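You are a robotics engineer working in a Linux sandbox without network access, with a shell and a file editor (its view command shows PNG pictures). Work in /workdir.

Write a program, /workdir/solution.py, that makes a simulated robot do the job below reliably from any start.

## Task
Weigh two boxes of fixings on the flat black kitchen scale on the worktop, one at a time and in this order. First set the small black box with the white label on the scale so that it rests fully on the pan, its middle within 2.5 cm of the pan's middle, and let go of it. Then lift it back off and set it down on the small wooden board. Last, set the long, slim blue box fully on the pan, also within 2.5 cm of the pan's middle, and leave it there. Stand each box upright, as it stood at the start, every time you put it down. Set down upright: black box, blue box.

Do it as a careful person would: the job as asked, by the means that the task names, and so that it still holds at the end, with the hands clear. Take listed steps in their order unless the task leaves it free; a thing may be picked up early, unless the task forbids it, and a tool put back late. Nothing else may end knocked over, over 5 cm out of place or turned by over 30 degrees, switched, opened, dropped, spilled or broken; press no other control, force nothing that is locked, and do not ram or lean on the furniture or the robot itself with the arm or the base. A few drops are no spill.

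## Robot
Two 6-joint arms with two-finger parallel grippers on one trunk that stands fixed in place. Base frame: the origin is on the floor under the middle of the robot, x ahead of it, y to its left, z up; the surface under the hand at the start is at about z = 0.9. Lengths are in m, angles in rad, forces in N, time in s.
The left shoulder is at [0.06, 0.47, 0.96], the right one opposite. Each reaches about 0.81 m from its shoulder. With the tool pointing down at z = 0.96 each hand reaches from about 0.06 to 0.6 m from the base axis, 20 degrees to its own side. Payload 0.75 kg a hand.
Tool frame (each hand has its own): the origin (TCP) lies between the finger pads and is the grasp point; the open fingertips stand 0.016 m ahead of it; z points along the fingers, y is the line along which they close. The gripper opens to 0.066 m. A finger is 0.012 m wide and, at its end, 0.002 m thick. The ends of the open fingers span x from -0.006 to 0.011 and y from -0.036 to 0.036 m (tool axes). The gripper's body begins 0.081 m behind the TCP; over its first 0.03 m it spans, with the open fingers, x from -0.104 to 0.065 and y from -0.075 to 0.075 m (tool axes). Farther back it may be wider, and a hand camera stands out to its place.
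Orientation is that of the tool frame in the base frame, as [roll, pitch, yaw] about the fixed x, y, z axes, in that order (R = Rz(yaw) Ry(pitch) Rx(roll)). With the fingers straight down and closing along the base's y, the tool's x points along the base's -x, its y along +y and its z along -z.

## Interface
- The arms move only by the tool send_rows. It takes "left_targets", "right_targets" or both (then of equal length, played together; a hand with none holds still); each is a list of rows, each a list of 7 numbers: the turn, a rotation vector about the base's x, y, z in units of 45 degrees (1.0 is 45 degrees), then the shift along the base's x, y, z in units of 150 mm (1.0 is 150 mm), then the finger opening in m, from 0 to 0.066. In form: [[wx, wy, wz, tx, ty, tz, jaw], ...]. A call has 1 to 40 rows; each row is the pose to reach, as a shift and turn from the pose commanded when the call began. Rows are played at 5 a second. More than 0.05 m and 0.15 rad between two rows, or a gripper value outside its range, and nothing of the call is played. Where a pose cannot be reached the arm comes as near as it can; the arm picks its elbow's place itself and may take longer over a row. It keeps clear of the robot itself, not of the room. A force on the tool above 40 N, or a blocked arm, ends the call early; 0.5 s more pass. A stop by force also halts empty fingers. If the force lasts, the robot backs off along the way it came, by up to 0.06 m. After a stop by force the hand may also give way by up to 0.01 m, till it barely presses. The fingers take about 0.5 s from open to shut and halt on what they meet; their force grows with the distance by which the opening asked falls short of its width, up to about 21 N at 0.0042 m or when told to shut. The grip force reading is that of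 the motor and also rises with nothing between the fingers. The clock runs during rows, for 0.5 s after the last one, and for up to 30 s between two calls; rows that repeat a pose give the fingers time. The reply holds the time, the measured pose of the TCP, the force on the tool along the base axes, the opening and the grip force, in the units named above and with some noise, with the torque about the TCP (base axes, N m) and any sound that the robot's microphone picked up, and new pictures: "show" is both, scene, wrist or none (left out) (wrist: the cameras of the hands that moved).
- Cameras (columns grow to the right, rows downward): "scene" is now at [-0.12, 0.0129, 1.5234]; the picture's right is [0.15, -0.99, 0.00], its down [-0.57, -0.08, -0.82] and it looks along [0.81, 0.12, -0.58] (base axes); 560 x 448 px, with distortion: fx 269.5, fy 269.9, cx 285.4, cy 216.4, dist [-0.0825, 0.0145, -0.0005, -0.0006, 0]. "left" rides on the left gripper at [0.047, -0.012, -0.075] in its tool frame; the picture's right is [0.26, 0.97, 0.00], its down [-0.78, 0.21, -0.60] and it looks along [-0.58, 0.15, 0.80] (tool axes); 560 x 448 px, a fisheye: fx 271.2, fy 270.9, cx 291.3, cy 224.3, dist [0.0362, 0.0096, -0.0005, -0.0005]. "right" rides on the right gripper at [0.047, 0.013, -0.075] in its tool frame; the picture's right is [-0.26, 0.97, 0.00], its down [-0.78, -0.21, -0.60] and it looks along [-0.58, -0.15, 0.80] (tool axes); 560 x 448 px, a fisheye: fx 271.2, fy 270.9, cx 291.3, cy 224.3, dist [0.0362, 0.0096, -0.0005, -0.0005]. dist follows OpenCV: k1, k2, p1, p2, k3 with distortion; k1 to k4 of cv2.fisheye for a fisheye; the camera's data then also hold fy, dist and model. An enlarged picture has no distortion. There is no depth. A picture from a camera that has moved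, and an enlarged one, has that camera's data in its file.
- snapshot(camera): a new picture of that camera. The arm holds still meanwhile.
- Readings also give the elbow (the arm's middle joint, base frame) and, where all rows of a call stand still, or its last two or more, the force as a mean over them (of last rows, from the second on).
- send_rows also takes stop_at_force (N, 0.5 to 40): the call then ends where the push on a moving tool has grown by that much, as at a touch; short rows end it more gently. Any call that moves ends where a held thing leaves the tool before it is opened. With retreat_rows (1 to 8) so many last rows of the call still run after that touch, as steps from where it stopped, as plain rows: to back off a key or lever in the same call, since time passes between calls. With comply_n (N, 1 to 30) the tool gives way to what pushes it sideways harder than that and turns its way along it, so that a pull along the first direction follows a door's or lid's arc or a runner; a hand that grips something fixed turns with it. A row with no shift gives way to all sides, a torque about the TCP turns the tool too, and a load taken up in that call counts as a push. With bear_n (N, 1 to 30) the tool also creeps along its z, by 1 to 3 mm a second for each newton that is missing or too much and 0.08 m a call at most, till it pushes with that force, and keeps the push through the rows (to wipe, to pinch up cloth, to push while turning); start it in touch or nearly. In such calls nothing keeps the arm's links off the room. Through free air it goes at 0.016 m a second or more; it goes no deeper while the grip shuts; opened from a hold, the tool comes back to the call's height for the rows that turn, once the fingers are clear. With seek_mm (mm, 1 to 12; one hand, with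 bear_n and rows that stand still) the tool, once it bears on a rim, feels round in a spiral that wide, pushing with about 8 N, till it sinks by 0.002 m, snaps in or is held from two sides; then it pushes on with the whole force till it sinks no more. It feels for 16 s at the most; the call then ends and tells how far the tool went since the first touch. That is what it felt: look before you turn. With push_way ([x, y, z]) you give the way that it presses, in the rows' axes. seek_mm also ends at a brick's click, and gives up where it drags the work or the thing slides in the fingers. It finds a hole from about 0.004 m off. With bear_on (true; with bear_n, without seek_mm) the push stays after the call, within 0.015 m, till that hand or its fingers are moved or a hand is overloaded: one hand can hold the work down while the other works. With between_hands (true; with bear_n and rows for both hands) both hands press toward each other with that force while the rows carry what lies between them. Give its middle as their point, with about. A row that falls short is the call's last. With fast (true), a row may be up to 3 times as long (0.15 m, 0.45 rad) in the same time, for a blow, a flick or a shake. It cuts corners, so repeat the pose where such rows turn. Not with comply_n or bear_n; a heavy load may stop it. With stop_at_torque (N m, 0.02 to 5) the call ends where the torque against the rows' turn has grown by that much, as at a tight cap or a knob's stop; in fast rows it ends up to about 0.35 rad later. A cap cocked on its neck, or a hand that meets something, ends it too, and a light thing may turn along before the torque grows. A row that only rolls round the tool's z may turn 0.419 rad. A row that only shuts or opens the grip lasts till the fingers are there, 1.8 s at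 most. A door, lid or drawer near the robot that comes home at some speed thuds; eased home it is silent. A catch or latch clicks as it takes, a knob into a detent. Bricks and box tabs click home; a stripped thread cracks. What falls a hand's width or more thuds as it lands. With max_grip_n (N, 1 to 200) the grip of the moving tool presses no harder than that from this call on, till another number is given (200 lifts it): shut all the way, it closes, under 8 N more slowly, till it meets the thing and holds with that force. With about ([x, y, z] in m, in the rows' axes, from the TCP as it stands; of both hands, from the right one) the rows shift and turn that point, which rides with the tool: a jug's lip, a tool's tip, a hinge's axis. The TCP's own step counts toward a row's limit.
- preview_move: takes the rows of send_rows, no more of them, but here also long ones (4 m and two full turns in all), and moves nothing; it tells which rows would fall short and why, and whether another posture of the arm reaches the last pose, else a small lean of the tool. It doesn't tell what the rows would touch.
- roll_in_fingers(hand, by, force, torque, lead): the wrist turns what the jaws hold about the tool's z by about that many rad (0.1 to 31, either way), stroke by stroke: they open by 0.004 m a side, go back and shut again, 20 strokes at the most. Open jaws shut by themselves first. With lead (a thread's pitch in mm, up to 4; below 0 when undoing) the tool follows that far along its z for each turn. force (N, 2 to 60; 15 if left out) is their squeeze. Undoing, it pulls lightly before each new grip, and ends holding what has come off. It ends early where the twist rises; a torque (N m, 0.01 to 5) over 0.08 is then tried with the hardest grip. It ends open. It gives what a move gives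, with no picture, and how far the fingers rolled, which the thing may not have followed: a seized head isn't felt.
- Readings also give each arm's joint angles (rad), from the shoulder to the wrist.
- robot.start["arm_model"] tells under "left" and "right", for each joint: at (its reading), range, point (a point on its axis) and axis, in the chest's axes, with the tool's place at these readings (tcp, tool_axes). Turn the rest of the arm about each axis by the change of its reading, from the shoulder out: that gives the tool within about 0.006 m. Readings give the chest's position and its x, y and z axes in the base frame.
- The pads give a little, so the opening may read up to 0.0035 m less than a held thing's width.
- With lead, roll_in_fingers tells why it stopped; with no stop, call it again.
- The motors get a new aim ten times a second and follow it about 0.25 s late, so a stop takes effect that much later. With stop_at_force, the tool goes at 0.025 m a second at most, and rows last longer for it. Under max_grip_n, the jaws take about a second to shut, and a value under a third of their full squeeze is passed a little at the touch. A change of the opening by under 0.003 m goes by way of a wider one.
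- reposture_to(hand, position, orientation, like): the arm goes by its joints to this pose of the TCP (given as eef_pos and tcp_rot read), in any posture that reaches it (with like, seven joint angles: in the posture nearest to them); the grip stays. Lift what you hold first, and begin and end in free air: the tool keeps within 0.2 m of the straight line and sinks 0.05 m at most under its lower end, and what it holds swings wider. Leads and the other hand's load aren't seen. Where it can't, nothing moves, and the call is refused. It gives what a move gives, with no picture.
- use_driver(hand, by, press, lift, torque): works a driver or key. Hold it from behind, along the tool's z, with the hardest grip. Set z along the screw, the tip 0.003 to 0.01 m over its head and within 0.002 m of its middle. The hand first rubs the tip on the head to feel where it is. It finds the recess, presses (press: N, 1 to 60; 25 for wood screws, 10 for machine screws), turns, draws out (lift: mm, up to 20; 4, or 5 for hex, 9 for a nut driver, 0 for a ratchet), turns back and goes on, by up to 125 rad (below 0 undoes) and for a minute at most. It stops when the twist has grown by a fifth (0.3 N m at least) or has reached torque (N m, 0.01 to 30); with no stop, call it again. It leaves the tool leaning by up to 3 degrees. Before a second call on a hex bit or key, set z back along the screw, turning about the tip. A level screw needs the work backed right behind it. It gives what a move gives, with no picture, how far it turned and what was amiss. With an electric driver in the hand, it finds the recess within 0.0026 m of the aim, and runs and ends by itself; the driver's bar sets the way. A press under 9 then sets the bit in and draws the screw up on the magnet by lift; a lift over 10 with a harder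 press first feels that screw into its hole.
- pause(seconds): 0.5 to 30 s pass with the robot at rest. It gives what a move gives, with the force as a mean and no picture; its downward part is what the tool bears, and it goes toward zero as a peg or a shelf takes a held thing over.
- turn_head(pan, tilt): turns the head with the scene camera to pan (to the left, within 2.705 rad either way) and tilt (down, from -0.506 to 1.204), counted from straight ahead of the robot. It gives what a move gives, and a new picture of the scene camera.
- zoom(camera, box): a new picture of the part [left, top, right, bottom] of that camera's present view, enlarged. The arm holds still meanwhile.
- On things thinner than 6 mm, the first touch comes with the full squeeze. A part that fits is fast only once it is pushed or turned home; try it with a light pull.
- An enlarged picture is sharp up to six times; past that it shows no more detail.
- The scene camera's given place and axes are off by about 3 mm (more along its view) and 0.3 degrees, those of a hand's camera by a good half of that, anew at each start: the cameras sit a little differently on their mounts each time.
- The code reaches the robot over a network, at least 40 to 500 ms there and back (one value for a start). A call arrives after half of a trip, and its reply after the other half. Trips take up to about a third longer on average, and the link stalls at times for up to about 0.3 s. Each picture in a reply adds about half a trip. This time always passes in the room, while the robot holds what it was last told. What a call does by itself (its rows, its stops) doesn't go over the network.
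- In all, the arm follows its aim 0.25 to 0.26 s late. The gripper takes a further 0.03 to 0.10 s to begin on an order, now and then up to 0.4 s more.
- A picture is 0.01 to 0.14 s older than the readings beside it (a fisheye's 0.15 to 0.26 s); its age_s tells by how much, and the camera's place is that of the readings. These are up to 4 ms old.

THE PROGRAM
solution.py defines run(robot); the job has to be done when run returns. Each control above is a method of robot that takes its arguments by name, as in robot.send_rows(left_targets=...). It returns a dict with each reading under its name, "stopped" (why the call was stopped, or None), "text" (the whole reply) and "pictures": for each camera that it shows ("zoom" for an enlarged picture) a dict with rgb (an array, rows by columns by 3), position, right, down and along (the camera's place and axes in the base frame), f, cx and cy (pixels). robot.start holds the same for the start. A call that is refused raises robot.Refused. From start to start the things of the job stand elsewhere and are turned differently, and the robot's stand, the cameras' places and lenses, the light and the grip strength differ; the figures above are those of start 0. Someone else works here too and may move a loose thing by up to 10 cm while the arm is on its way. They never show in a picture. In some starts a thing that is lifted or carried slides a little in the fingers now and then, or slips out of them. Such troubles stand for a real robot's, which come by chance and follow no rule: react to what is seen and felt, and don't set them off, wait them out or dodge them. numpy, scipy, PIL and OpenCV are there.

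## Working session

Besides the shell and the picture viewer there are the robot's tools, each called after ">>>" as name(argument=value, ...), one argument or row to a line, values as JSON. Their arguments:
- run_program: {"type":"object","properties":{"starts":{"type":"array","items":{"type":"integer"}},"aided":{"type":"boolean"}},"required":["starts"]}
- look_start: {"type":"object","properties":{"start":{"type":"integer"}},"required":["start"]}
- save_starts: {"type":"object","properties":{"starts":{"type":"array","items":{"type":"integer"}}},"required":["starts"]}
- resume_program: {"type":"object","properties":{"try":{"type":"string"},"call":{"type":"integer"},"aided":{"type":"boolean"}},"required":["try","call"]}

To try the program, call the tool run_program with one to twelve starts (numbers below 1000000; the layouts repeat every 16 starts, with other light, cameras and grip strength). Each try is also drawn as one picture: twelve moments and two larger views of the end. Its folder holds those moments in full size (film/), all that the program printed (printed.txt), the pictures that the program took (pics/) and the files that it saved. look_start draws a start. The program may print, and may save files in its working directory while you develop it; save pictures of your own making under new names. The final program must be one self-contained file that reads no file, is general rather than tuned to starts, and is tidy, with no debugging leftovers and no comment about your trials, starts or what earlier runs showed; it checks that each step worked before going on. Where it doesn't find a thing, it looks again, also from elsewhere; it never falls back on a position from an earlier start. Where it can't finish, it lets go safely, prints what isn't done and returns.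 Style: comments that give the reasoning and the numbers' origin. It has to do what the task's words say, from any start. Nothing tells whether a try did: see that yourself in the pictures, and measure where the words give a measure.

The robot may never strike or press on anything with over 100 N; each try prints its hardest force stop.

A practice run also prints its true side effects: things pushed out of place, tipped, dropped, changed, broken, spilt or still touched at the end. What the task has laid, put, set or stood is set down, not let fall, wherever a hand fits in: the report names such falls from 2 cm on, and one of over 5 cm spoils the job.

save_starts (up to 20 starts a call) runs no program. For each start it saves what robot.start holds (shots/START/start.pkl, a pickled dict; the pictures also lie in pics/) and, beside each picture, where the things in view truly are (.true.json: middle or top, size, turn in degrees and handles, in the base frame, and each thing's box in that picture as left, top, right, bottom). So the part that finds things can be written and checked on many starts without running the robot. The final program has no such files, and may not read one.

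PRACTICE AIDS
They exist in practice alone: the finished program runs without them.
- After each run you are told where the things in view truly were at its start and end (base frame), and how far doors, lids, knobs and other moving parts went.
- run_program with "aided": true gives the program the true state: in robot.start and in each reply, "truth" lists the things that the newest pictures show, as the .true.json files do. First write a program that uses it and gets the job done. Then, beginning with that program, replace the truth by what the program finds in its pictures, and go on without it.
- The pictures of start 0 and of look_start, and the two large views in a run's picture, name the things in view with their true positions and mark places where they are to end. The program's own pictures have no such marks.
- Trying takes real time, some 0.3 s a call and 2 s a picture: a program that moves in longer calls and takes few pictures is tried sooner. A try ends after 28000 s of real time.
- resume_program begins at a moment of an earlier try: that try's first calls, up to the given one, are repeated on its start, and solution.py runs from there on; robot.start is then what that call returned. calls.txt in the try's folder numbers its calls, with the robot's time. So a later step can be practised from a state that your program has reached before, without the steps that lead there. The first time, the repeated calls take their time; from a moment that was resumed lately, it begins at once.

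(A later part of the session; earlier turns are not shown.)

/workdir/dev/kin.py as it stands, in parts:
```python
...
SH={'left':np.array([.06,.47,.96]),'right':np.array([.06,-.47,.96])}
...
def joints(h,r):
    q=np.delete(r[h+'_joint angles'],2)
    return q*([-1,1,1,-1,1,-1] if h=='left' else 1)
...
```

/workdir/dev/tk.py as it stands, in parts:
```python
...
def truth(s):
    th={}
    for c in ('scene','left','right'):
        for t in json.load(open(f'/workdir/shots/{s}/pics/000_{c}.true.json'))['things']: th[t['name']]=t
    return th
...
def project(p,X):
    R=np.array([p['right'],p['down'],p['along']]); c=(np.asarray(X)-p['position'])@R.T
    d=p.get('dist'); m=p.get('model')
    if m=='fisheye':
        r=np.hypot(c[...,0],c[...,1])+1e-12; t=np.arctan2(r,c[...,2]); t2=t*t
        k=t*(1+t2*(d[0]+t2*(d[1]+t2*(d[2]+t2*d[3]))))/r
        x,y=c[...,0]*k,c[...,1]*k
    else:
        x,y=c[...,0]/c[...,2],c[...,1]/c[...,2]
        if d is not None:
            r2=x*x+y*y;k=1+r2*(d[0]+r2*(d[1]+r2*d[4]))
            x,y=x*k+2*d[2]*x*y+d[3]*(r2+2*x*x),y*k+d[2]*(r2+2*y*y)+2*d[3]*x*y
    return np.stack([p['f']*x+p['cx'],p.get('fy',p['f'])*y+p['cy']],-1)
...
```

```bash
cd /workdir/dev; cat > p1_geo.py <<'E'
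import itertools

import cv2
import numpy as np
from scipy.linalg import block_diag
from scipy.spatial.transform import Rotation

DEG = np.pi / 180
UP = np.array([0.0, 0.0, 1.0])
WORKTOP_Z = 0.9


# ---------------------------------------------------------------------------
# Poses are 4 x 4 matrices; most helpers also take stacks of them.
# A "twist" is a small change of pose: rotation vector, then shift, in base axes.
# ---------------------------------------------------------------------------

def turn(axis, angle):
    """Rotation matrices about the x (0), y (1) or z (2) axis."""
    angle = np.asarray(angle, float)
    i, j = (axis + 1) % 3, (axis + 2) % 3
    rot = np.zeros(angle.shape + (3, 3))
    rot[..., axis, axis] = 1
    rot[..., i, i] = rot[..., j, j] = np.cos(angle)
    rot[..., j, i] = np.sin(angle)
    rot[..., i, j] = -rot[..., j, i]
    return rot


def make_pose(rot, place):
    rot, place = np.asarray(rot, float), np.asarray(place, float)
    pose = np.zeros(np.broadcast_shapes(rot.shape[:-2], place.shape[:-1]) + (4, 4))
    pose[..., :3, :3], pose[..., :3, 3], pose[..., 3, 3] = rot, place, 1
    return pose


def shifted(pose, by):
    return make_pose(pose[..., :3, :3], pose[..., :3, 3] + by)


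def to_world(pose, points):
    return points @ np.swapaxes(pose[..., :3, :3], -1, -2) + pose[..., None, :3, 3]


def to_local(pose, points):
    return (points - pose[..., None, :3, 3]) @ pose[..., :3, :3]


def twisted(pose, twist):
    """The pose, turned about its own origin and shifted."""
    twist = np.asarray(twist, float)
    rot = Rotation.from_rotvec(twist[..., :3]).as_matrix()
    return make_pose(rot @ pose[..., :3, :3], pose[..., :3, 3] + twist[..., 3:])


def twist_between(start, end):
    rot = Rotation.from_matrix(end[..., :3, :3] @ np.swapaxes(start[..., :3, :3], -1, -2))
    return np.concatenate([rot.as_rotvec(), end[..., :3, 3] - start[..., :3, 3]], -1)


def length(vectors):
    return np.linalg.norm(vectors, axis=-1)


def unit(vectors):
    return vectors / (length(vectors)[..., None] + 1e-12)


def spread(tilt_deg, yaw_deg, across, height):
    """Standard deviations of a twist, as a matrix that scales unit noise."""
    return np.diag([tilt_deg * DEG, tilt_deg * DEG, yaw_deg * DEG, across, across, height])


E
cat > p2_vis.py <<'E'
# ---------------------------------------------------------------------------
# What the things look like. Sizes and marks were measured on enlarged pictures.
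# ---------------------------------------------------------------------------

# Colours are handled as (lightness, blueness) of the logarithm of RGB, so that
# differences do not depend on a camera's brightness or colour cast. Each of these
# weights makes the step from a thing's surroundings into the thing about +0.8.
DARK, BLUE, WOOD, BRIGHT = (-1.0, 0.0), (-0.4, 1.5), (0.0, -2.0), (0.8, 0.0)
CHANNELS = np.array([[1 / 3, -0.5], [1 / 3, -0.5], [1 / 3, 1.0]], np.float32)

# An edge sample: its place, the piece of edge that it stands for, the normals of the
# two faces that meet there, and its contrast. The border of a flat patch such as a
# label has its outward direction in place of the second normal.
EDGE = np.dtype([("at", float, 3), ("step", float, 3), ("face", float, 3),
                 ("side", float, 3), ("flat", bool), ("contrast", float, 2)])


def edge(start, end, face, side, contrast, flat=False, spacing=0.004):
    start, end = np.asarray(start, float), np.asarray(end, float)
    count = max(1, round(length(end - start) / spacing))
    samples = np.zeros(count, EDGE)
    samples["step"] = (end - start) / count
    samples["at"] = start + samples["step"] * (np.arange(count)[:, None] + 0.5)
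    samples["face"], samples["side"] = face, side
    samples["flat"], samples["contrast"] = flat, contrast
    return samples


def block_edges(size, contrast):
    half, axes, edges = np.array(size) / 2, np.eye(3), []
    for k, a, b in itertools.product(range(3), (-1, 1), (-1, 1)):
        face, side = a * axes[k - 1], b * axes[k - 2]
        edges.append(edge((face + side - axes[k]) * half, (face + side + axes[k]) * half,
                          face, side, contrast))
    return edges


def patch_edges(middle, face, width, height, contrast):
    """The border of a rectangle on a face; its width lies along the thing's x."""
    across = np.array([width / 2, 0, 0])
    upward = np.cross(face, [1, 0, 0]) * height / 2
    return [edge(middle + out - along, middle + out + along, face, unit(out), contrast, True)
            for out, along in ((across, upward), (-across, upward),
                               (upward, across), (-upward, across))]


def plate_edges(size, radius):
    """The rim of the scale's round-cornered glass plate. The housing under it is set
    back, and hides behind the near rim only when seen from steeper than about 35 degrees."""
    half, rim = np.array(size) / 2, []
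    for quarter, part in itertools.product(range(4), np.linspace(0, 1, 4)):
        corner = np.sign(turn(2, (quarter + 0.5) * np.pi / 2)[:, 0]) * (half - radius)
        rim.append(corner + radius * turn(2, (quarter + part) * np.pi / 2)[:, 0]
                   + UP * (half[2] - 0.001))
    return [edge(a, b, UP, 0.6 * unit(np.cross(b - a, UP)) - 0.8 * UP, DARK, spacing=0.006)
            for a, b in zip(rim, rim[1:] + rim[:1])]


class Thing:
    """A block with its origin in its middle and its z up when it stands as it should."""

    def __init__(self, name, size, colour, edges):
        self.name = name
        self.half = np.array(size) / 2
        self.colour = np.array(colour)      # lightness and blueness beside the worktop's
        self.edges = np.concatenate(edges)
        self.corners = np.array(list(itertools.product((-1, 1), repeat=3))) * self.half

    def distance(self, pose, points):
        beyond = np.abs(to_local(pose, points)) - self.half
        return length(np.maximum(beyond, 0)) + np.minimum(beyond.max(-1), 0)

    def hides(self, pose, eye, points, margin=0.002):
        """Which of the points lie behind this thing, seen from the eye?"""
        origin = to_local(pose, eye[None])[0]
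        ray = to_local(pose, points) - origin + 1e-12
        half = self.half + [margin, margin, 0]
        one, other = (-half - origin) / ray, (half - origin) / ray
        enters, leaves = np.minimum(one, other).max(-1), np.maximum(one, other).min(-1)
        return (enters < leaves) & (leaves > 0) & (enters < 1 - 0.005 / length(ray))


def labelled_box(name, size, colour, contrast, more=()):
    """Both boxes bear a white label on their y faces: 0.8 by 0.6 of the box's width,
    beginning 0.2 of that width under the top."""
    width, depth, height = size
    edges = block_edges(size, contrast) + list(more)
    for face in (np.array([0, -1, 0]), np.array([0, 1, 0])):
        middle = face * depth / 2 + UP * (height - width) / 2
        edges += patch_edges(middle, face, 0.8 * width, 0.6 * width, BRIGHT)
    return Thing(name, size, colour, edges)


BLACK_BOX = labelled_box("black box", (0.055, 0.090, 0.085), (-1.05, 0.08), DARK)
BLUE_BOX = labelled_box("blue box", (0.045, 0.040, 0.220), (-0.55, 0.44), BLUE)
SCALE = Thing("scale", (0.170, 0.220, 0.018), (-1.15, 0.02),
              plate_edges((0.170, 0.220, 0.018), 0.02)
              + patch_edges(np.array([0, -0.085, 0.009]), UP, 0.060, 0.024, BRIGHT))
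BOARD = Thing("board", (0.200, 0.130, 0.018), (-0.43, -0.47),
              patch_edges(0.009 * UP, UP, 0.200, 0.130, WOOD))
THINGS = (BLUE_BOX, SCALE, BOARD, BLACK_BOX)


def finger_edges():
    """The outline of the fully open fingers as the hand's camera sees it (tool axes),
    triangulated from the two hands' mirrored cameras."""
    edges = []
    for sign in (-1, 1):
        heel, tip, toe, root = np.array([[0.0217, 0.0519, -0.0404], [0.0088, 0.0332, 0.0137],
                                         [0.0, 0.0326, 0.0129], [-0.0256, 0.0399, -0.0529]]) * [1, sign, 1]
        face = [0.3, -sign, -0.3]
        edges += [edge(heel, tip, face, [1, 0, 0.3], DARK, True, 0.002),
                  edge(tip, toe, face, [0, 0, 1], DARK, True, 0.002),
                  edge(toe, root, face, [-1, 0, 0.3], DARK, True, 0.002)]
    return edges


FINGERS = Thing("fingers", (0, 0, 0), (0, 0), finger_edges())


# ---------------------------------------------------------------------------
# Pictures, and fitting the things' edges to them
# ---------------------------------------------------------------------------

def camera_pose(picture):
    axes = np.array([picture["right"], picture["down"], picture["along"]]).T
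    return make_pose(Rotation.from_matrix(axes).as_matrix(), picture["position"])


class View:
    """A picture with its camera, and a mask of the parts that the robot covers."""

    def __init__(self, picture, pose=None):
        self.picture = picture
        self.pose = camera_pose(picture) if pose is None else pose
        self.rgb = cv2.GaussianBlur(np.asarray(picture["rgb"], np.float32), (0, 0), 0.7) + 5
        self.covered = np.ones(self.rgb.shape[:2], np.uint8)
        self.covered[3:-3, 3:-3] = 0
        if picture.get("model") == "fisheye":       # black beyond 64 degrees off the axis
            rows, columns = np.indices(self.covered.shape)
            off_axis = np.hypot(columns - picture["cx"], rows - picture["cy"])
            self.covered[off_axis > 1.12 * picture["f"]] = 1

    def project(self, points):
        picture = self.picture
        x, y, z = np.moveaxis((points - self.pose[:3, 3]) @ self.pose[:3, :3], -1, 0)
        k = picture.get("dist")
        if picture.get("model") == "fisheye":
            radius = np.hypot(x, y) + 1e-12
            angle = np.minimum(np.arctan2(radius, z), 1.9)
            gain = angle * np.polyval([k[3], k[2], k[1], k[0], 1], angle ** 2) / radius
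            x, y = x * gain, y * gain
        else:
            x, y = x / np.maximum(z, 0.02), y / np.maximum(z, 0.02)
            if k is not None:
                r2 = np.minimum(x * x + y * y, 4)
                gain = np.polyval([k[4], k[1], k[0], 1], r2) + 2 * (k[2] * y + k[3] * x)
                x, y = x * gain + k[3] * r2, y * gain + k[2] * r2
        return np.stack([picture["f"] * x + picture["cx"],
                         picture.get("fy", picture["f"]) * y + picture["cy"]], -1)

    @staticmethod
    def read(image, pixels):
        columns = np.clip(pixels[..., 0] + 0.5, 0, image.shape[1] - 1).astype(int)
        rows = np.clip(pixels[..., 1] + 0.5, 0, image.shape[0] - 1).astype(int)
        return image[rows, columns]

    def tones(self, blur):
        return np.log(cv2.GaussianBlur(self.rgb, (0, 0), blur)) @ CHANNELS

    def cover_outline(self, points, margin_px):
        """Mask what lies within a closed line through the points."""
        line = np.linspace(points, np.roll(points, -1, 0), 8, axis=1).reshape(-1, 3)
        pixels = np.round(self.project(line)).astype(np.int32)
        cv2.fillPoly(self.covered, [pixels], 1)
        cv2.polylines(self.covered, [pixels], True, 1, 2 * margin_px)

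    def cover_balls(self, middles, radii):
        depth = np.maximum(to_local(self.pose, middles)[:, 2], 0.05)
        sizes = self.picture["f"] * radii * length(middles - self.pose[:3, 3]) / depth ** 2
        for pixel, size in zip(np.clip(self.project(middles), -9999, 9999), sizes):
            cv2.circle(self.covered, (round(pixel[0]), round(pixel[1])), round(size), 1, -1)

    def outline(self, thing, pose, others, edges=None):
        """For each edge sample of a thing (at one pose or many): its place, pixel, outward
        direction and length in the picture, whether it belongs to the outline or to a
        patch that faces the camera, and whether nothing hides it then."""
        edges = thing.edges if edges is None else edges
        eye = self.pose[:3, 3]
        toward = unit(to_local(pose, eye[None]) - edges["at"])
        face, side = (toward * edges["face"]).sum(-1), (toward * edges["side"]).sum(-1)
        shown = np.where(edges["flat"], face > 0.2, face * side < 0)
        outward = edges["side"] + edges["face"] * ~edges["flat"][:, None]
        points = to_world(pose, edges["at"])
        pixels = self.project(points)
        along = 10 * (self.project(to_world(pose, edges["at"] + 0.1 * edges["step"])) - pixels)
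        out = self.project(to_world(pose, edges["at"] + 0.0005 * outward)) - pixels
        normal = unit(along[..., ::-1] * [1, -1])
        normal *= np.sign((normal * out).sum(-1))[..., None]
        seen = shown & (self.read(self.covered, pixels) == 0)
        for other, where in others.items():
            if other is not thing:
                seen &= ~other.hides(where, eye, points)
        return points, pixels, normal, length(along), shown, seen

    def step_across(self, tones, pixels, normal, contrast, gap):
        """How far (0 to 1) the picture shows the expected step at these samples."""
        step = self.read(tones, pixels - gap * normal) - self.read(tones, pixels + gap * normal)
        return np.clip((step * contrast).sum(-1) / 0.6, -0.3, 1)

    def nearest_edges(self, pixels, normal, contrast, reach):
        """Distance (px, outward) from each sample to its edge, and whether there is one."""
        offsets = np.arange(-reach - 2, reach + 2.1, 0.5)
        grid = (pixels[:, None] + offsets[:, None] * normal[:, None]).astype(np.float32)
        profile = cv2.remap(self.rgb, grid, None, cv2.INTER_LINEAR, borderMode=cv2.BORDER_REPLICATE)
        tone = ((profile / profile.mean(1, keepdims=True)) @ CHANNELS * contrast[:, None]).sum(-1)
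        step = tone[:, :-6] + tone[:, 1:-5] - tone[:, 5:-1] - tone[:, 6:]
        offsets = offsets[3:-3]
        before, here, after = step[:, :-2], step[:, 1:-1], step[:, 2:]
        peaks = np.where((here >= before) & (here > after), here, 0)
        peaks[self.read(self.covered, grid[:, 4:-4]) > 0] = 0
        best = (np.minimum(peaks, 1) * (1 - 0.4 * np.abs(offsets[1:-1]) / reach)).argmax(1)
        before, here, after, peak = (a[np.arange(len(best)), best] for a in (before, here, after, peaks))
        between = np.clip(0.25 * (after - before) / (2 * here - before - after + 1e-9), -0.25, 0.25)
        return offsets[1:-1][best] + between, peak > 0.3


class Fit:
    """Moves the camera and the things, each within its given spread, until the things'
    edges lie on edges in the picture. The camera turns about the pivot.

    poses: the things' poses afterwards.  twist, cov: the camera's change and its covariance.
    found, seen: for each thing, the pixels of edge that were matched and that were in view.
    """

    def __init__(self, view, poses, spreads, camera_spread=None, pivot=None):
        self.view, self.things = view, list(spreads)
        self.first_poses, self.poses = poses, dict(poses)
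        self.pivot = view.pose if pivot is None else pivot
        self.mount = np.linalg.inv(self.pivot) @ view.pose
        self.scale = block_diag(np.zeros((6, 6)) if camera_spread is None else camera_spread,
                                *spreads.values())
        self.tones = {}
        results = [self.settle(guess) for guess in self.guesses()]
        self.score, state, information, self.found, self.seen = max(results, key=lambda r: r[0])
        self.strain = length(state)         # how many standard deviations it all moved
        self.twist = self.apply(state)[0]
        self.cov = (self.scale @ np.linalg.solve(information, self.scale.T))[:6, :6]

    def share(self, thing):
        return self.found[thing] / max(self.seen[thing], 1)

    def apply(self, state):
        twists = (self.scale @ state).reshape(-1, 6)
        self.view.pose = twisted(self.pivot, twists[0]) @ self.mount
        for thing, twist in zip(self.things, twists[1:]):
            self.poses[thing] = twisted(self.first_poses[thing], twist)
        return twists

    def samples(self, state):
        """The visible edge samples, and how their pixels move with the state."""
        pivot = self.pivot[:3, 3] + self.apply(state)[0, 3:]
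        parts = []
        for index, thing in enumerate(self.things):
            *columns, _, seen = self.view.outline(thing, self.poses[thing], self.poses)
            points, pixels, normal, size = (column[seen] for column in columns)
            shift = (self.view.project(points[:, None] + 1e-5 * np.eye(3)) - pixels[:, None]) / 1e-5
            shift = np.swapaxes(shift, 1, 2)
            slope = np.zeros((len(points), 2, len(state)))
            for block, sign, origin in ((0, -1, pivot), (index + 1, 1, self.poses[thing][:3, 3])):
                spin = np.cross((points - origin)[:, None], shift)
                slope[..., 6 * block:6 * block + 6] = sign * np.concatenate([spin, shift], -1)
            parts.append((pixels, normal, np.minimum(size, 8), thing.edges["contrast"][seen],
                          slope @ self.scale, np.full(len(points), index)))
        return [np.concatenate(column) for column in zip(*parts)]

    def guesses(self):
        """No change, and the best of some thousand random ones: the true edges may be
        too far off (30 px for a hand's camera) to be followed from where they are expected."""
        zero = np.zeros(len(self.scale))
        pixels, normal, size, contrast, slope, _ = self.samples(zero)
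        if len(pixels) == 0:
            return [zero]
        pick = slice(None, None, len(pixels) // 150 + 1)
        pixels, normal, size, contrast, slope = (a[pick] for a in (pixels, normal, size, contrast, slope))
        gap = np.clip(np.median(length(length(slope))) / 4, 1.5, 5)
        tones = self.view.tones(gap / 2)
        random = np.random.default_rng(0)
        best = zero[None]
        for width, count in ((1.2, 3000), (0.4, 1000), (0.15, 1000)):
            states = best[random.integers(len(best), size=count)]
            states = np.vstack([best, states + width * random.standard_normal(states.shape)])
            moved = pixels + (states @ slope.reshape(-1, len(zero)).T).reshape(len(states), -1, 2)
            step = self.view.step_across(tones, moved, normal, contrast, gap)
            step[self.view.read(self.view.covered, moved) > 0] = 0.2
            best = states[np.argsort(-(step @ size))[:20]]
        return [zero, best[0], best[5], best[19]]

    def settle(self, state):
        """Robust least squares, with an ever shorter search for each sample's edge."""
        information = np.eye(len(state))
        for reach in (7, 5, 3, 2.5, 2.5):
            pixels, normal, size, contrast, slope, owner = self.samples(state)
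            if len(pixels) == 0:
                nothing = dict.fromkeys(self.things, 0)
                return -np.inf, state, information, nothing, nothing
            miss, has_edge = self.view.nearest_edges(pixels, normal, contrast, reach)
            slope = (slope * normal[..., None]).sum(1)
            change = np.zeros(len(state))
            for _ in range(4):
                # Every 8 px of edge count as one measurement that is good to 0.7 px.
                weight = has_edge * size / 8 / 0.7 ** 2 / (1 + ((miss - slope @ change) / (0.5 * reach)) ** 2) ** 2
                information = np.eye(len(state)) + slope.T @ (weight[:, None] * slope)
                change = np.linalg.solve(information, slope.T @ (weight * miss) - state)
            state = state + change
        miss = np.abs(miss - slope @ change)
        matched = size * has_edge * (miss < 1.5)
        self.debug = (pixels, matched > 0)
        found = {thing: matched[owner == k].sum() for k, thing in enumerate(self.things)}
        seen = {thing: size[owner == k].sum() for k, thing in enumerate(self.things)}
        return matched @ (1 - miss / 3) - 2 * state @ state, state, information, found, seen


E
cat > vt.py <<'E'
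import tk,pickle,time
from PIL import Image
exec(open('/workdir/dev/p1_geo.py').read()); exec(open('/workdir/dev/p2_vis.py').read())
np.set_printoptions(precision=2,suppress=True,linewidth=220)
TN={'brad box':BLACK_BOX,'shim box':BLUE_BOX,'kitchen scale':SCALE,'veneered panel':BOARD}
def tposes(s):
    th=tk.truth(s%16); return {v:make_pose(turn(2,th[k]['yaw']*DEG),[*th[k]['centre'][:2],.9+v.half[2]]) for k,v in TN.items()}
def rpose(h,r): return make_pose(Rotation.from_euler('xyz',r[h+'_tcp_rot']).as_matrix(),r[h+'_eef_pos'])
U=np.array([1/DEG]*3+[1000]*3)
def show(view,poses,things=None):
    im=(255*(np.asarray(view.picture['rgb'])/255.)**.7).astype(np.uint8); im[view.covered>0,0]//=2
    for t in things or poses:
        _,px,n,_,_,seen=view.outline(t,poses[t],poses)
        if not seen.any(): continue
        m,ok=view.nearest_edges(px[seen],n[seen],t.edges['contrast'][seen],2.5)
        for p,g in zip(px[seen],ok&(abs(m)<1.5)): cv2.circle(im,tuple(np.round(p*16).astype(int)),14,(0,255,0) if g else (255,0,0),-1,cv2.LINE_AA,4)
    return im
def sheet(ims,name='s.png',n=3):
    out=np.zeros((448*((len(ims)+n-1)//n),560*n,3),np.uint8)
    for i,im in enumerate(ims):
        im=im[:448,:560]; out[(i//n)*448:(i//n)*448+im.shape[0],(i%n)*560:(i%n)*560+im.shape[1]]=im
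    Image.fromarray(out).save('/workdir/pics/'+name)
def cover_fingers(view,tool):
    for sg in(-1,1):
        view.cover_outline(to_world(tool,np.array([[.03,.06,-.06],[0.0217, 0.0519, -0.0404], [0.0088, 0.0332, 0.0137],[0.0, 0.0326, 0.0129], [-0.0256, 0.0399, -0.0529],[-.03,.04,-.1],[.03,.08,-.1]])*[1,sg,1]),5)
    view.cover_outline(to_world(tool,np.array([[0,-.07,-.071],[0,.07,-.071],[0,.07,-.1],[0,-.07,-.1]])),5)
E
cat > t6.py <<'E'
from vt import *
import kin
ims=[];data=[]
for s in range(8):
    log=pickle.load(open(f'../runs/005_start{s}/log.pkl','rb')); P=tposes(s)
    for h in('right','left'):
        ms=[]
        rs=[r for k,r in log if k in(h,'start','park')]
        for r in rs:
            mount=np.linalg.inv(rpose(h,r))@camera_pose(r['pictures'][h])
            v=View(r['pictures'][h],mount); f=Fit(v,{FINGERS:np.eye(4)},{FINGERS:np.zeros((6,6))},spread(.15,.15,.0015,.0015)); ms.append(f.twist)
        if s<1: ims.append(show(v,f.poses))
        ms=np.array(ms); print(s,h,'mount',np.median(ms,0)*U,ms.std(0)*U,round(f.share(FINGERS),2))
        m0=np.linalg.inv(rpose(h,rs[0]))@camera_pose(rs[0]['pictures'][h]); mount=twisted(m0,np.median(ms,0))
        for r in rs:
            t0=time.time(); T=camera_pose(r['pictures'][h])@np.linalg.inv(m0); v=View(r['pictures'][h],T@mount); cover_fingers(v,T)
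            f=Fit(v,P,{t:spread(0,.3,.0004,0) for t in THINGS},spread(3,3,.007,.007),T)
            sd=np.sqrt(np.diag(f.cov))*U; sh=sum(f.found.values())/max(1,sum(f.seen.values()))
            data.append(dict(s=s,h=h,q=kin.joints(h,r),T=T,tw=f.twist,cov=f.cov,share=sh,found=sum(f.found.values()),cmd=r.get('cmd')))
            if s in(2,5): print('   ',f.twist*U,'tool',np.r_[f.twist[:3]@T[:3,:3],f.twist[3:]@T[:3,:3]]*U,'sd',sd[:3].max().round(1),sd[3:].max().round(1),round(sh,2),round(sum(f.found.values())),round(time.time()-t0,2))
            if s==5 and h=='right': ims.append(show(v,f.poses))
pickle.dump(data,open('err.pkl','wb'))
sheet(ims[:2]+ims[4:11])
E
python3 t6.py
```

```text
0 right mount [ 0.12 -0.14  0.26  1.15  1.84 -1.57] [0.05 0.06 0.03 0.3  0.44 0.31] 0.85
0 left mount [-0.21  0.01 -0.22  4.84 -3.37 -6.91] [0.06 0.05 0.2  1.35 1.01 3.55] 0.73
1 right mount [ 0.01 -0.08  0.36 -1.3   0.52  0.56] [0.02 0.06 0.04 0.34 0.72 0.31] 0.77
1 left mount [-0.19 -0.05 -0.22  0.79 -1.55 -1.11] [0.05 0.09 0.13 0.23 0.19 0.36] 0.73
2 right mount [ 0.2  -0.21  0.2   1.4  -1.09 -4.48] [0.04 0.05 0.06 0.39 0.38 0.35] 0.69
    [ 1.33  0.94  1.96 -0.39  2.53  0.37] tool [-1.32  0.92 -1.98  0.38  2.53 -0.4 ] sd 0.2 1.0 0.97 850 0.16
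    [ 1.18 -0.22  2.11 -2.45  7.5   4.72] tool [-1.16 -0.22 -2.12  2.49  7.51 -4.69] sd 1.0 5.9 0.9 237 0.12
    [ 1.4   0.44  1.84 -1.06  3.66  0.49] tool [-1.4   0.45 -1.83  1.04  3.67 -0.47] sd 0.3 2.1 0.9 404 0.1
    [ 1.03  0.89  1.82 -1.23  4.96  4.62] tool [-1.34 -0.22 -1.82 -3.11  4.15 -4.54] sd 0.2 1.4 0.94 1013 0.17
    [0.46 0.44 1.64 0.29 4.46 6.2 ] tool [-1.32 -0.   -1.16 -5.88  2.97 -3.88] sd 0.2 1.0 0.91 986 0.14
    [-0.5   1.36  2.08  2.58  3.61  0.31] tool [-0.98  1.37 -1.9  -2.23  3.56  1.47] sd 0.1 0.9 0.91 1174 0.15
    [ 0.16  1.42  1.97  1.69  3.56 -0.63] tool [-0.52  1.3  -1.99  0.42  3.95  0.41] sd 0.2 1.4 0.94 832 0.15
    [ 1.79 -1.31  0.99 -0.27 -0.12  3.62] tool [ 0.68 -1.55 -1.74 -1.98  0.41 -3.02] sd 0.2 1.1 0.79 988 0.15
    [ 0.47 -0.84  0.01  2.28 -2.26  4.5 ] tool [ 0.22 -0.89 -0.31 -3.26 -3.08 -3.23] sd 0.1 1.0 0.86 875 0.13
    [ 0.66 -1.28  1.29 -2.9   5.05  1.29] tool [-0.07 -1.4  -1.33 -0.75  5.82 -1.04] sd 0.3 2.0 0.79 330 0.11
    [ 1.41  0.41  1.77 -1.43  3.48  0.34] tool [-1.41  0.42 -1.76  1.42  3.49 -0.31] sd 0.3 2.0 0.94 440 0.1
2 left mount [-0.15 -0.02 -0.24  1.9  -0.47 -4.14] [0.07 0.1  0.12 0.25 0.27 0.3 ] 0.76
    [ 3.4  -1.79 -3.25 10.38  2.84 -3.44] tool [ -3.41  -1.83   3.22 -10.4    2.8    3.42] sd 0.1 0.8 0.89 674 0.15
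    [ 4.6   0.38 -2.96 -0.61 -3.67 -2.57] tool [-4.64  0.39  2.9   0.58 -3.66  2.58] sd 0.8 6.6 0.88 111 0.11
    [ 4.53 -1.57 -2.68  5.96  2.07 -1.56] tool [-4.53 -1.56  2.68 -5.96  2.07  1.55] sd 0.1 0.8 0.91 879 0.14
    [ 4.53 -1.68 -2.51  5.39  2.25 -1.9 ] tool [-4.14  2.54  2.47 -1.6   5.65  1.81] sd 0.1 0.7 0.88 949 0.15
    [ 5.6  -3.12 -2.88  6.56  0.38 -4.27] tool [-4.14  1.92  5.34 -1.85  5.05  5.69] sd 0.1 0.5 0.92 1137 0.15
    [ 3.76 -2.31 -0.99  8.88  2.65  4.88] tool [-2.27 -2.25  3.2  -9.89  2.82  1.97] sd 0.1 0.9 0.84 937 0.18
    [ 3.96 -1.67 -1.91  7.53  0.8   4.08] tool [-1.48 -3.35  2.94 -8.16 -2.73 -0.17] sd 0.2 0.9 0.86 812 0.22
    [  4.41  -1.56  -1.97   0.49  -3.65 -12.26] tool [ 0.26  4.64  2.04  3.99  1.35 12.09] sd 0.1 0.8 0.78 1054 0.24
    [  6.38  -2.48  -3.85   3.23  -6.7  -12.65] tool [-0.82  3.62  6.92  5.13 -1.26 13.69] sd 0.1 0.5 0.76 703 0.12
    [ 5.42  0.18 -3.34  3.21  2.79 -1.33] tool [-3.59  3.34  4.06 -0.76  4.15  1.41] sd 0.2 1.0 0.94 573 0.11
    [ 4.5  -1.51 -2.72  5.99  1.5  -1.94] tool [-4.53 -1.49  2.7  -5.99  1.53  1.91] sd 0.1 0.7 0.9 899 0.14
3 right mount [ 0.06 -0.1   0.31 -0.78  2.27 -1.52] [0.04 0.05 0.03 0.43 0.31 0.33] 0.79
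3 left mount [-0.08 -0.08 -0.27  1.81 -0.64 -2.94] [0.05 0.1  0.15 0.2  0.24 0.3 ] 0.75
4 right mount [ 0.17 -0.1   0.13  0.16 -1.62 -3.09] [0.02 0.09 0.07 0.57 0.39 0.26] 0.72
4 left mount [-0.14 -0.03 -0.26  4.57 -2.19 -5.06] [0.08 0.06 0.23 0.57 1.03 1.98] 0.79
5 right mount [ 0.21 -0.16  0.13  1.7   0.74 -1.13] [0.05 0.07 0.04 0.59 0.39 0.34] 0.71
    [-0.16 -0.5  -1.98  1.04  3.44  0.71] tool [ 0.15 -0.48  1.98 -1.04  3.43 -0.75] sd 0.2 1.4 0.89 761 0.14
    [-1.05 -1.33 -1.74 -1.58  8.81  0.45] tool [ 1.03 -1.33  1.75  1.58  8.82 -0.41] sd 1.2 6.5 0.89 171 0.12
    [-0.22 -1.07 -2.42 -2.19  3.69 -0.83] tool [ 0.21 -1.08  2.42  2.2   3.67  0.84] sd 0.4 2.7 0.94 471 0.11
    [-0.01 -0.68 -2.06  1.46  3.17 -1.56] tool [ 0.53 -0.45  2.06 -3.39  0.81  1.57] sd 0.2 1.4 0.94 869 0.29
    [ 0.66 -0.1  -1.52  1.12  2.65  1.35] tool [ 0.35 -0.57  1.52 -3.    1.04  0.05] sd 0.2 1.0 0.93 988 0.25
    [ 1.69 -0.69 -1.16 -0.19  2.45  2.79] tool [-0.53 -0.71  1.97 -1.7   2.43 -2.24] sd 0.1 0.9 0.94 1178 0.19
    [ 0.84 -1.17 -1.42  0.01  2.84  3.1 ] tool [-0.42 -0.63  1.88 -0.41  2.47 -3.38] sd 0.2 1.5 0.96 566 0.18
    [-1.    0.78 -1.75  0.18  4.6  -1.01] tool [ 0.26  0.82  1.99 -3.18 -0.84  3.38] sd 0.1 1.2 0.81 972 0.18
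    [ 0.62  0.58 -0.84  1.44  2.02  0.68] tool [ 0.11 -0.16  1.18 -2.1   0.11  1.48] sd 0.1 0.9 0.94 1104 0.38
    [-0.04 -1.6   0.57 10.19  9.02 -6.96] tool [  0.8   -1.28  -0.77 -11.87   1.48   9.52] sd 0.3 1.8 0.68 297 0.33
    [-0.26 -0.9  -2.29 -0.52  3.12 -0.06] tool [ 0.27 -0.92  2.29  0.51  3.12  0.09] sd 0.4 2.6 0.96 520 0.21
5 left mount [-0.09  0.01 -0.26  0.52 -1.46 -0.18] [0.03 0.08 0.18 0.25 0.23 0.35] 0.52
    [ 2.97 -0.5   2.88  5.02  6.06 -2.06] tool [-2.96 -0.47 -2.9  -5.04  6.04  2.1 ] sd 0.1 0.5 0.95 1056 0.14
    [ 3.23  1.16  2.68 -6.2  -0.39  4.42] tool [-3.21  1.16 -2.7   6.23 -0.41 -4.38] sd 0.6 5.3 0.95 282 0.1
    [ 3.13  0.24  2.78  3.94  6.93 -1.1 ] tool [-3.13  0.22 -2.78 -3.95  6.93  1.05] sd 0.1 0.8 0.91 744 0.13
    [ 3.22  0.46  3.05  4.05  5.67 -0.52] tool [-1.64  2.76 -3.09  1.95  6.69  0.4 ] sd 0.1 0.7 0.84 964 0.14
    [ 2.43  1.09  2.12  5.43  5.12 -4.55] tool [-1.79  2.47 -1.5   1.96  7.53  3.98] sd 0.1 0.5 0.85 1092 0.14
    [-0.07 -0.66  3.59  7.25  6.98  1.08] tool [-2.28 -0.66 -2.77 -6.13  7.1   3.81] sd 0.1 0.7 0.95 1140 0.27
    [ 1.11 -1.18  3.58  5.34  5.93  1.88] tool [-2.14 -1.48 -2.95 -7.42  2.8   2.08] sd 0.1 0.6 0.94 908 0.17
    [ 3.5   2.15  1.85 -1.54  1.13 -5.57] tool [ 1.03  3.09 -3.11  3.95 -1.48  4.1 ] sd 0.1 0.7 0.73 1067 0.17
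    [ 1.66  2.69  0.29  1.99 -1.54 -8.9 ] tool [ 0.44  2.95 -1.09  5.26  0.85  7.56] sd 0.1 0.5 0.83 646 0.13
    [ 3.46  1.68  2.85 -0.45 -1.62 -2.67] tool [-2.43  3.3  -2.48 -0.01 -1.54  2.75] sd 0.2 1.2 0.98 673 0.14
    [ 3.12  0.16  2.72  3.78  6.61 -1.31] tool [-3.11  0.15 -2.73 -3.78  6.61  1.27] sd 0.1 0.7 0.93 794 0.14
6 right mount [ 0.08 -0.15  0.31  1.1   1.88 -2.02] [0.03 0.03 0.02 0.57 0.27 0.26] 0.83
6 left mount [-0.16 -0.12 -0.26  0.78 -1.01 -4.11] [0.03 0.1  0.12 0.24 0.27 0.11] 0.95
7 right mount [ 0.09 -0.16  0.14 -1.35 -0.04 -1.09] [0.03 0.06 0.04 0.42 0.38 0.2 ] 0.8
7 left mount [-0.23 -0.14 -0.09  0.01  0.51 -2.87] [0.06 0.09 0.07 0.27 0.18 0.24] 0.85
```

View /workdir/pics/s.png

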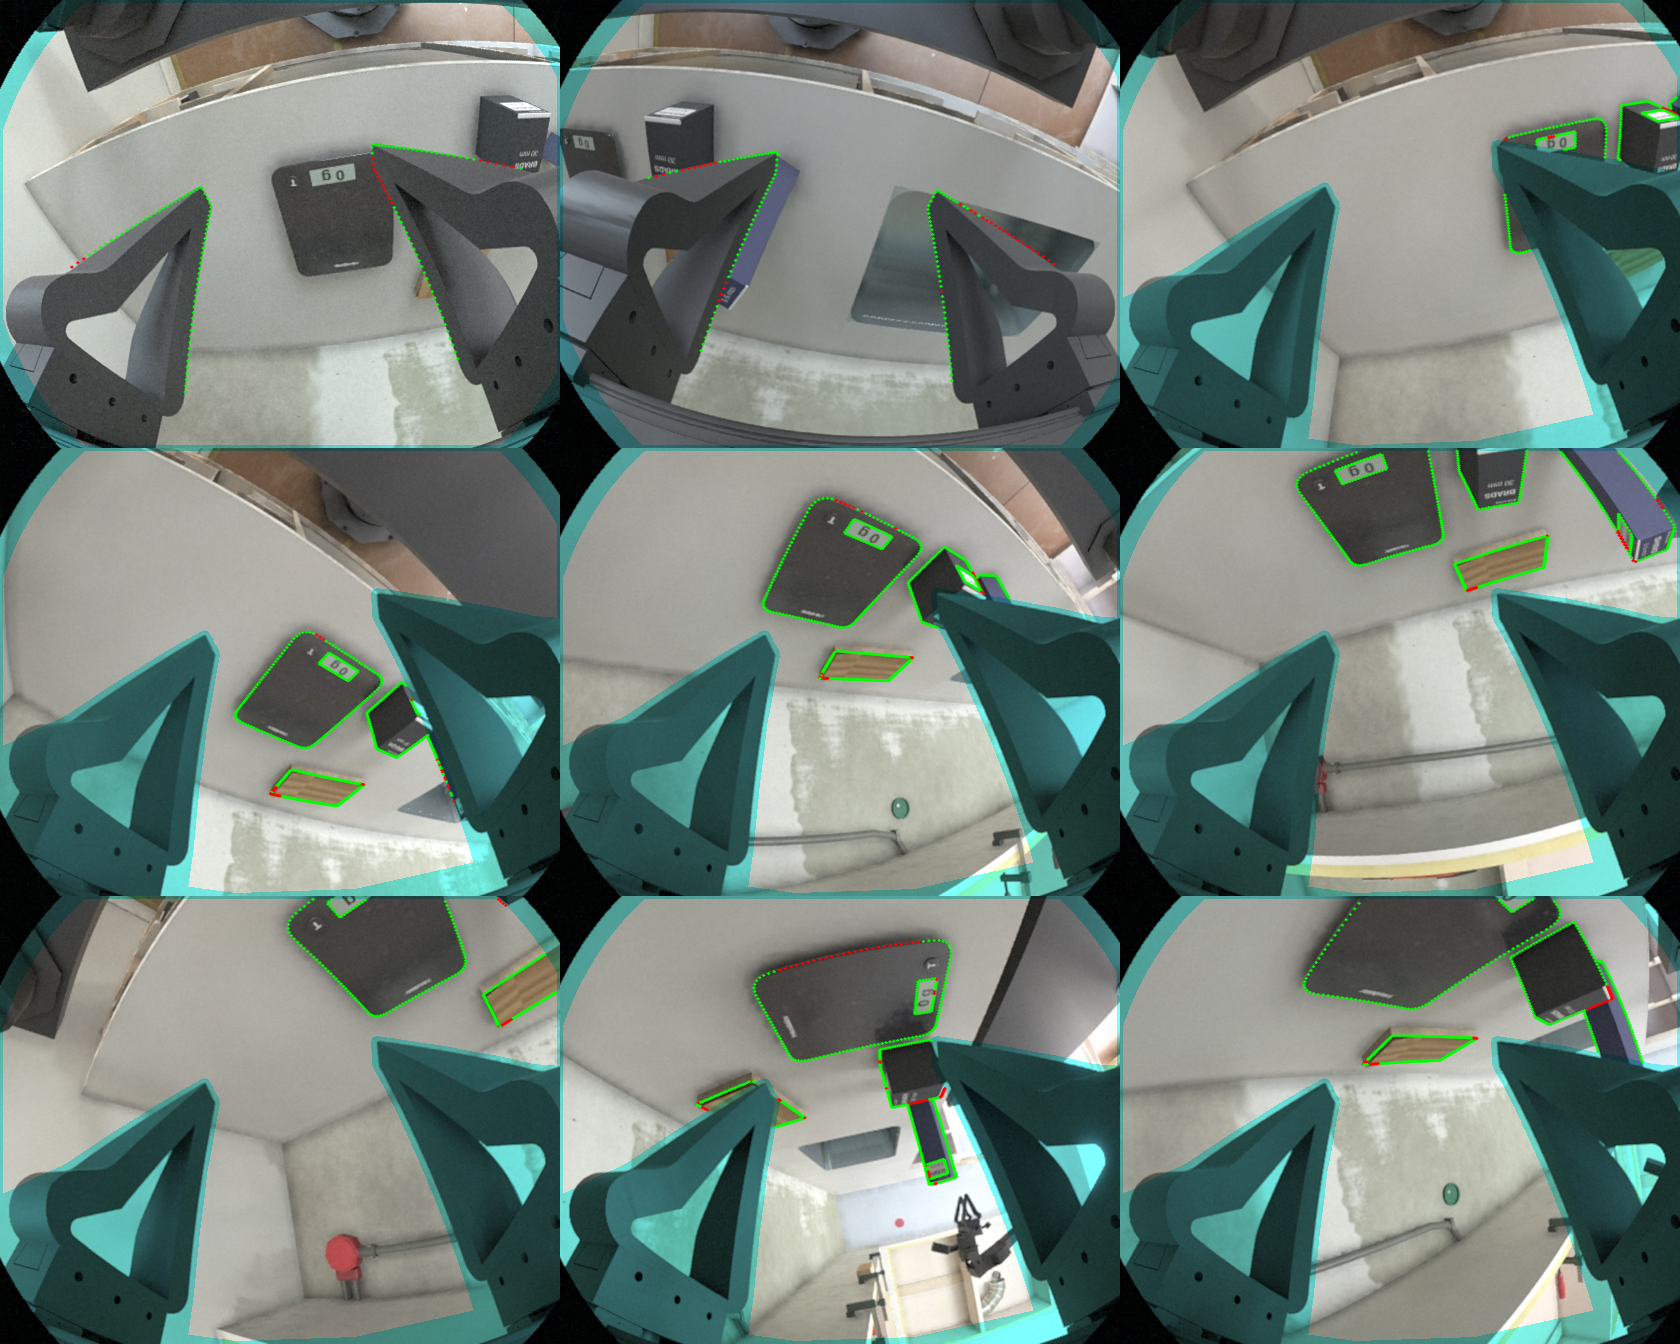

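```bash
cd /workdir/dev; cat > t7.py <<'E'
from vt import *
import kin
from scipy.optimize import minimize
data=pickle.load(open('err.pkl','rb'))
def frames(h,q):
    A=turn(2,q[0]); Uu=A@turn(1,q[1]+kin.CR-np.pi/2); F=A@turn(1,q[1]+q[2]-np.pi/2); F4=F@turn(0,q[3]); F5=F4@turn(1,q[4]); R=F5@turn(0,q[5])@kin.C
    S=kin.SH[h];E=S+kin.UP*Uu[:,0];W=E+kin.FORE*F[:,0];P=W+kin.HAND*R[:,2]
    ax=[UP,A[:,1],A[:,1],F[:,0],F4[:,1],F5[:,0]];o=[S,S,E,W,W,W]
    J=np.array([np.r_[a,np.cross(a,P-p)] for a,p in zip(ax,o)]).T
    masses=[(.8,(S+E)/2,2),(.7,(E+W)/2,3),(.65,W+.1*R[:,2],6)]
    tau=np.array([sum(np.cross(c-p,-UP*9.8*m)@a for m,c,n in masses if k<n) for k,(a,p) in enumerate(zip(ax,o))])
    Z=np.zeros((3,3))
    G={f'j{k+1}':J[:,k:k+1] for k in range(6)}
    G.update({'toolT':np.vstack([Z,R]),'toolR':np.vstack([R,Z]),'baseT':np.vstack([Z,np.eye(3)]),'baseR':np.array([np.r_[a,np.cross(a,P-S)] for a in np.eye(3)]).T})
    G['sag23']=(J*tau)[:,1:3]/3;G['sag45']=(J*tau)[:,3:5];G['gain']=J*(q-[0,0,1.3,0,1.5,0]);G['lash']=(J*np.tanh(tau/.02))[:,3:5]
    G['rotonly']=np.vstack([J[:3],0*J[3:]])
    return G
groups={}
for d in data:
    if d['share']>.7 and d['found']>500: groups.setdefault((d['s'],d['h']),[]).append(d)
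names=list(frames('left',np.zeros(6)))
pre=[]
for (s,h),ds in groups.items():
    Gs=[frames(h,d['q']) for d in ds]; B={n:np.vstack([g[n] for g in Gs]) for n in names}
    pre.append((B,{n:b@b.T for n,b in B.items()},np.concatenate([d['tw'] for d in ds]),block_diag(*[d['cov'] for d in ds])))
def K(x,p):
    B,KK,y,C=p; sg=np.exp(x); N=C*sg[-3]**2+np.diag(np.tile([sg[-2]**2]*3+[sg[-1]**2]*3,len(y)//6))
    return sum(sg[i]**2*KK[n] for i,n in enumerate(names)),N
def nll(x):
    t=0
    for p in pre:
        A,N=K(x,p); t+=p[2]@np.linalg.solve(A+N,p[2])+np.linalg.slogdet(A+N)[1]
    return t
r=minimize(nll,np.log([.01]*len(names)+[1,.003,.001]),method='L-BFGS-B')
print(r.fun,{n:round(v,4) for n,v in zip(names+['cov','nr','nt'],np.exp(r.x).tolist())})
for key,p in zip(groups,pre):
    A,N=K(r.x,p); al=np.linalg.solve(A+N,p[2]); res=(N@al).reshape(-1,6)*U
    co={n:np.exp(r.x[i])**2*p[0][n].T@al for i,n in enumerate(names)}
    print(key,len(res),np.sqrt((res**2).mean(0)),np.concatenate([co[f'j{k}'] for k in range(1,7)])/DEG,co['toolT']*1e3,co['toolR']/DEG,co['sag23']/DEG,co['sag45']/DEG,co['lash']/DEG)
E
python3 t7.py
```

```text
-8472.569020144234 {'j1': 0.0109, 'j2': 0.0001, 'j3': 0.0071, 'j4': 0.0407, 'j5': 0.029, 'j6': 0.0345, 'toolT': 0.001, 'toolR': 0.0022, 'baseT': 0.0038, 'baseR': 0.0057, 'sag23': 0.0, 'sag45': 0.0001, 'gain': 0.0021, 'lash': 0.0, 'rotonly': 0.0001, 'cov': 1.6951, 'nr': 0.0025, 'nt': 0.0002}
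(0, 'right') 10 [0.23 0.18 0.12 0.77 1.31 0.53] [ 0.4   0.    0.12 -1.31  1.26 -2.47] [-1.09  0.21  0.22] [-0.04 -0.07 -0.01] [0. 0.] [-0. -0.] [ 0. -0.]
(0, 'left') 9 [0.1  0.28 0.06 1.25 0.89 0.74] [ 0.62  0.   -0.11 -2.16 -1.22  2.44] [-0.45  0.15  1.09] [-0.02  0.13  0.01] [0. 0.] [-0. -0.] [-0. -0.]
(1, 'right') 6 [0.14 0.17 0.12 1.17 0.7  0.86] [ 0.   -0.    0.06  0.19  0.64  1.68] [-0.2  -0.19  0.2 ] [-0.    0.02  0.01] [-0.  0.] [-0. -0.] [-0. -0.]
(1, 'left') 10 [0.25 0.18 0.13 0.96 1.24 0.92] [-0.64  0.   -0.18  3.06 -0.96  0.98] [-0.28 -0.17  1.36] [ 0.05 -0.    0.  ] [ 0. -0.] [-0. -0.] [ 0. -0.]
(2, 'right') 7 [0.21 0.19 0.07 0.91 0.94 1.5 ] [-0.36  0.    0.12  1.39 -0.94 -1.92] [-0.17  1.04  0.23] [-0.06  0.07 -0.01] [0. 0.] [-0. -0.] [-0. -0.]
(2, 'left') 10 [0.24 0.24 0.26 1.6  1.32 1.15] [-0.9   0.   -0.38  4.34  1.71  3.19] [-0.05 -0.83  1.39] [-0.03  0.14  0.01] [ 0. -0.] [-0. -0.] [-0. -0.]
(3, 'right') 7 [0.14 0.04 0.12 0.52 0.92 0.55] [ 0.19  0.    0.1  -0.61 -0.17 -3.17] [-0.26  0.14  0.26] [-0.08  0.12 -0.01] [ 0. -0.] [-0. -0.] [ 0. -0.]
(3, 'left') 10 [0.38 0.63 0.22 1.54 1.39 1.09] [-0.28  0.   -1.15  2.15 -3.77 -1.85] [ 0.49 -1.61  1.16] [-0.01  0.3  -0.01] [-0. -0.] [-0. -0.] [-0. -0.]
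(4, 'right') 11 [0.28 0.14 0.14 0.86 1.74 0.63] [-0.92 -0.    0.15  4.2   0.3  -0.29] [-0.42  1.38  0.28] [-0.11  0.04 -0.  ] [-0. -0.] [ 0. -0.] [ 0. -0.]
(4, 'left') 2 [0.19 0.08 0.17 0.67 1.58 0.95] [ 0.3   0.    0.1   0.03  0.35 -2.05] [ 0.21 -0.11 -0.32] [ 0.01  0.02 -0.01] [-0.  0.] [0. 0.] [0. 0.]
(5, 'right') 8 [0.17 0.12 0.15 0.92 0.84 0.83] [ 0.34 -0.   -0.02 -0.78 -0.55  2.08] [-0.99 -0.43  0.32] [-0.04  0.01  0.01] [-0. -0.] [ 0. -0.] [ 0. -0.]
(5, 'left') 10 [0.34 0.16 0.17 0.83 1.69 0.37] [-0.44 -0.   -0.26  2.13  2.21 -2.66] [-0.29 -0.1   1.31] [ 0.04  0.08 -0.01] [-0.  0.] [-0. -0.] [-0. -0.]
(6, 'right') 7 [0.3  0.19 0.19 0.74 1.7  2.15] [ 0.41  0.    0.18 -1.8  -1.5   1.09] [-0.14  1.41  0.15] [-0.17  0.04  0.  ] [0. 0.] [-0. -0.] [-0. -0.]
(6, 'left') 8 [0.23 0.27 0.21 1.21 1.7  0.76] [ 0.52 -0.   -0.08 -1.82  0.87  0.17] [-0.54  0.01  1.55] [0.07 0.07 0.  ] [-0.  0.] [-0. -0.] [ 0. -0.]
(7, 'right') 10 [0.35 0.3  0.59 1.8  1.74 1.55] [-0.86 -0.   -0.63  3.65  3.38 -1.07] [-0.23  1.53  0.1 ] [-0.1   0.01 -0.  ] [ 0. -0.] [ 0. -0.] [ 0. -0.]
(7, 'left') 10 [0.16 0.41 0.29 2.91 1.4  1.12] [-0.42 -0.    0.01  1.6  -1.2  -0.72] [-1.58 -0.55  0.51] [-0.02  0.09 -0.  ] [-0.  0.] [-0. -0.] [-0. -0.]
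```

```bash
cd /workdir/dev; python3 - <<'E'
s=open('t7.py').read()
s=s.replace("    return G\n","""    comp=J[:,:3]@np.linalg.solve(J[3:,:3],J[3:,3:])
    for al in (.5,.7,.85,1): G[f'c{al}']=J[:,3:]-al*comp
    for al in (.5,.75): G[f'p{al}']=J[:,3:]*np.array([1,1,1,1-al,1-al,1-al])[:,None]
    return G
""").replace("for key,p in zip(groups,pre):","for key,p in list(zip(groups,pre))[:4]:")
open('t8.py','w').write(s)
E
python3 t8.py
```

```text
-8500.189310516136 {'j1': 0.0114, 'j2': 0.0, 'j3': 0.0065, 'j4': 0.0406, 'j5': 0.0286, 'j6': 0.0324, 'toolT': 0.001, 'toolR': 0.0021, 'baseT': 0.0038, 'baseR': 0.0052, 'sag23': 0.0, 'sag45': 0.0, 'gain': 0.0013, 'lash': 0.0, 'rotonly': 0.0, 'c0.5': 0.0, 'c0.7': 0.0, 'c0.85': 0.0001, 'c1': 0.006, 'p0.5': 0.0112, 'p0.75': 0.0, 'cov': 1.7491, 'nr': 0.002, 'nt': 0.0002}
(0, 'right') 10 [0.23 0.18 0.12 0.73 1.26 0.6 ] [ 0.44  0.    0.11 -1.2   0.83 -2.17] [-1.05  0.21  0.57] [-0.05 -0.1  -0.01] [0. 0.] [-0. -0.] [ 0. -0.]
(0, 'left') 9 [0.09 0.27 0.06 1.27 0.87 0.69] [ 0.64  0.   -0.09 -1.85 -0.88  2.11] [-0.42  0.2   1.08] [-0.03  0.16  0.01] [0. 0.] [ 0. -0.] [-0. -0.]
(1, 'right') 6 [0.14 0.17 0.11 1.14 0.64 0.86] [ 0.01 -0.    0.06  0.33  0.41  1.47] [-0.21 -0.18  0.36] [0.   0.01 0.01] [0. 0.] [-0. -0.] [-0. -0.]
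(1, 'left') 10 [0.25 0.18 0.12 1.01 1.2  0.93] [-0.71  0.   -0.19  3.06 -1.25  0.81] [-0.22 -0.21  1.41] [ 0.07 -0.03  0.  ] [ 0. -0.] [-0. -0.] [ 0. -0.]
```

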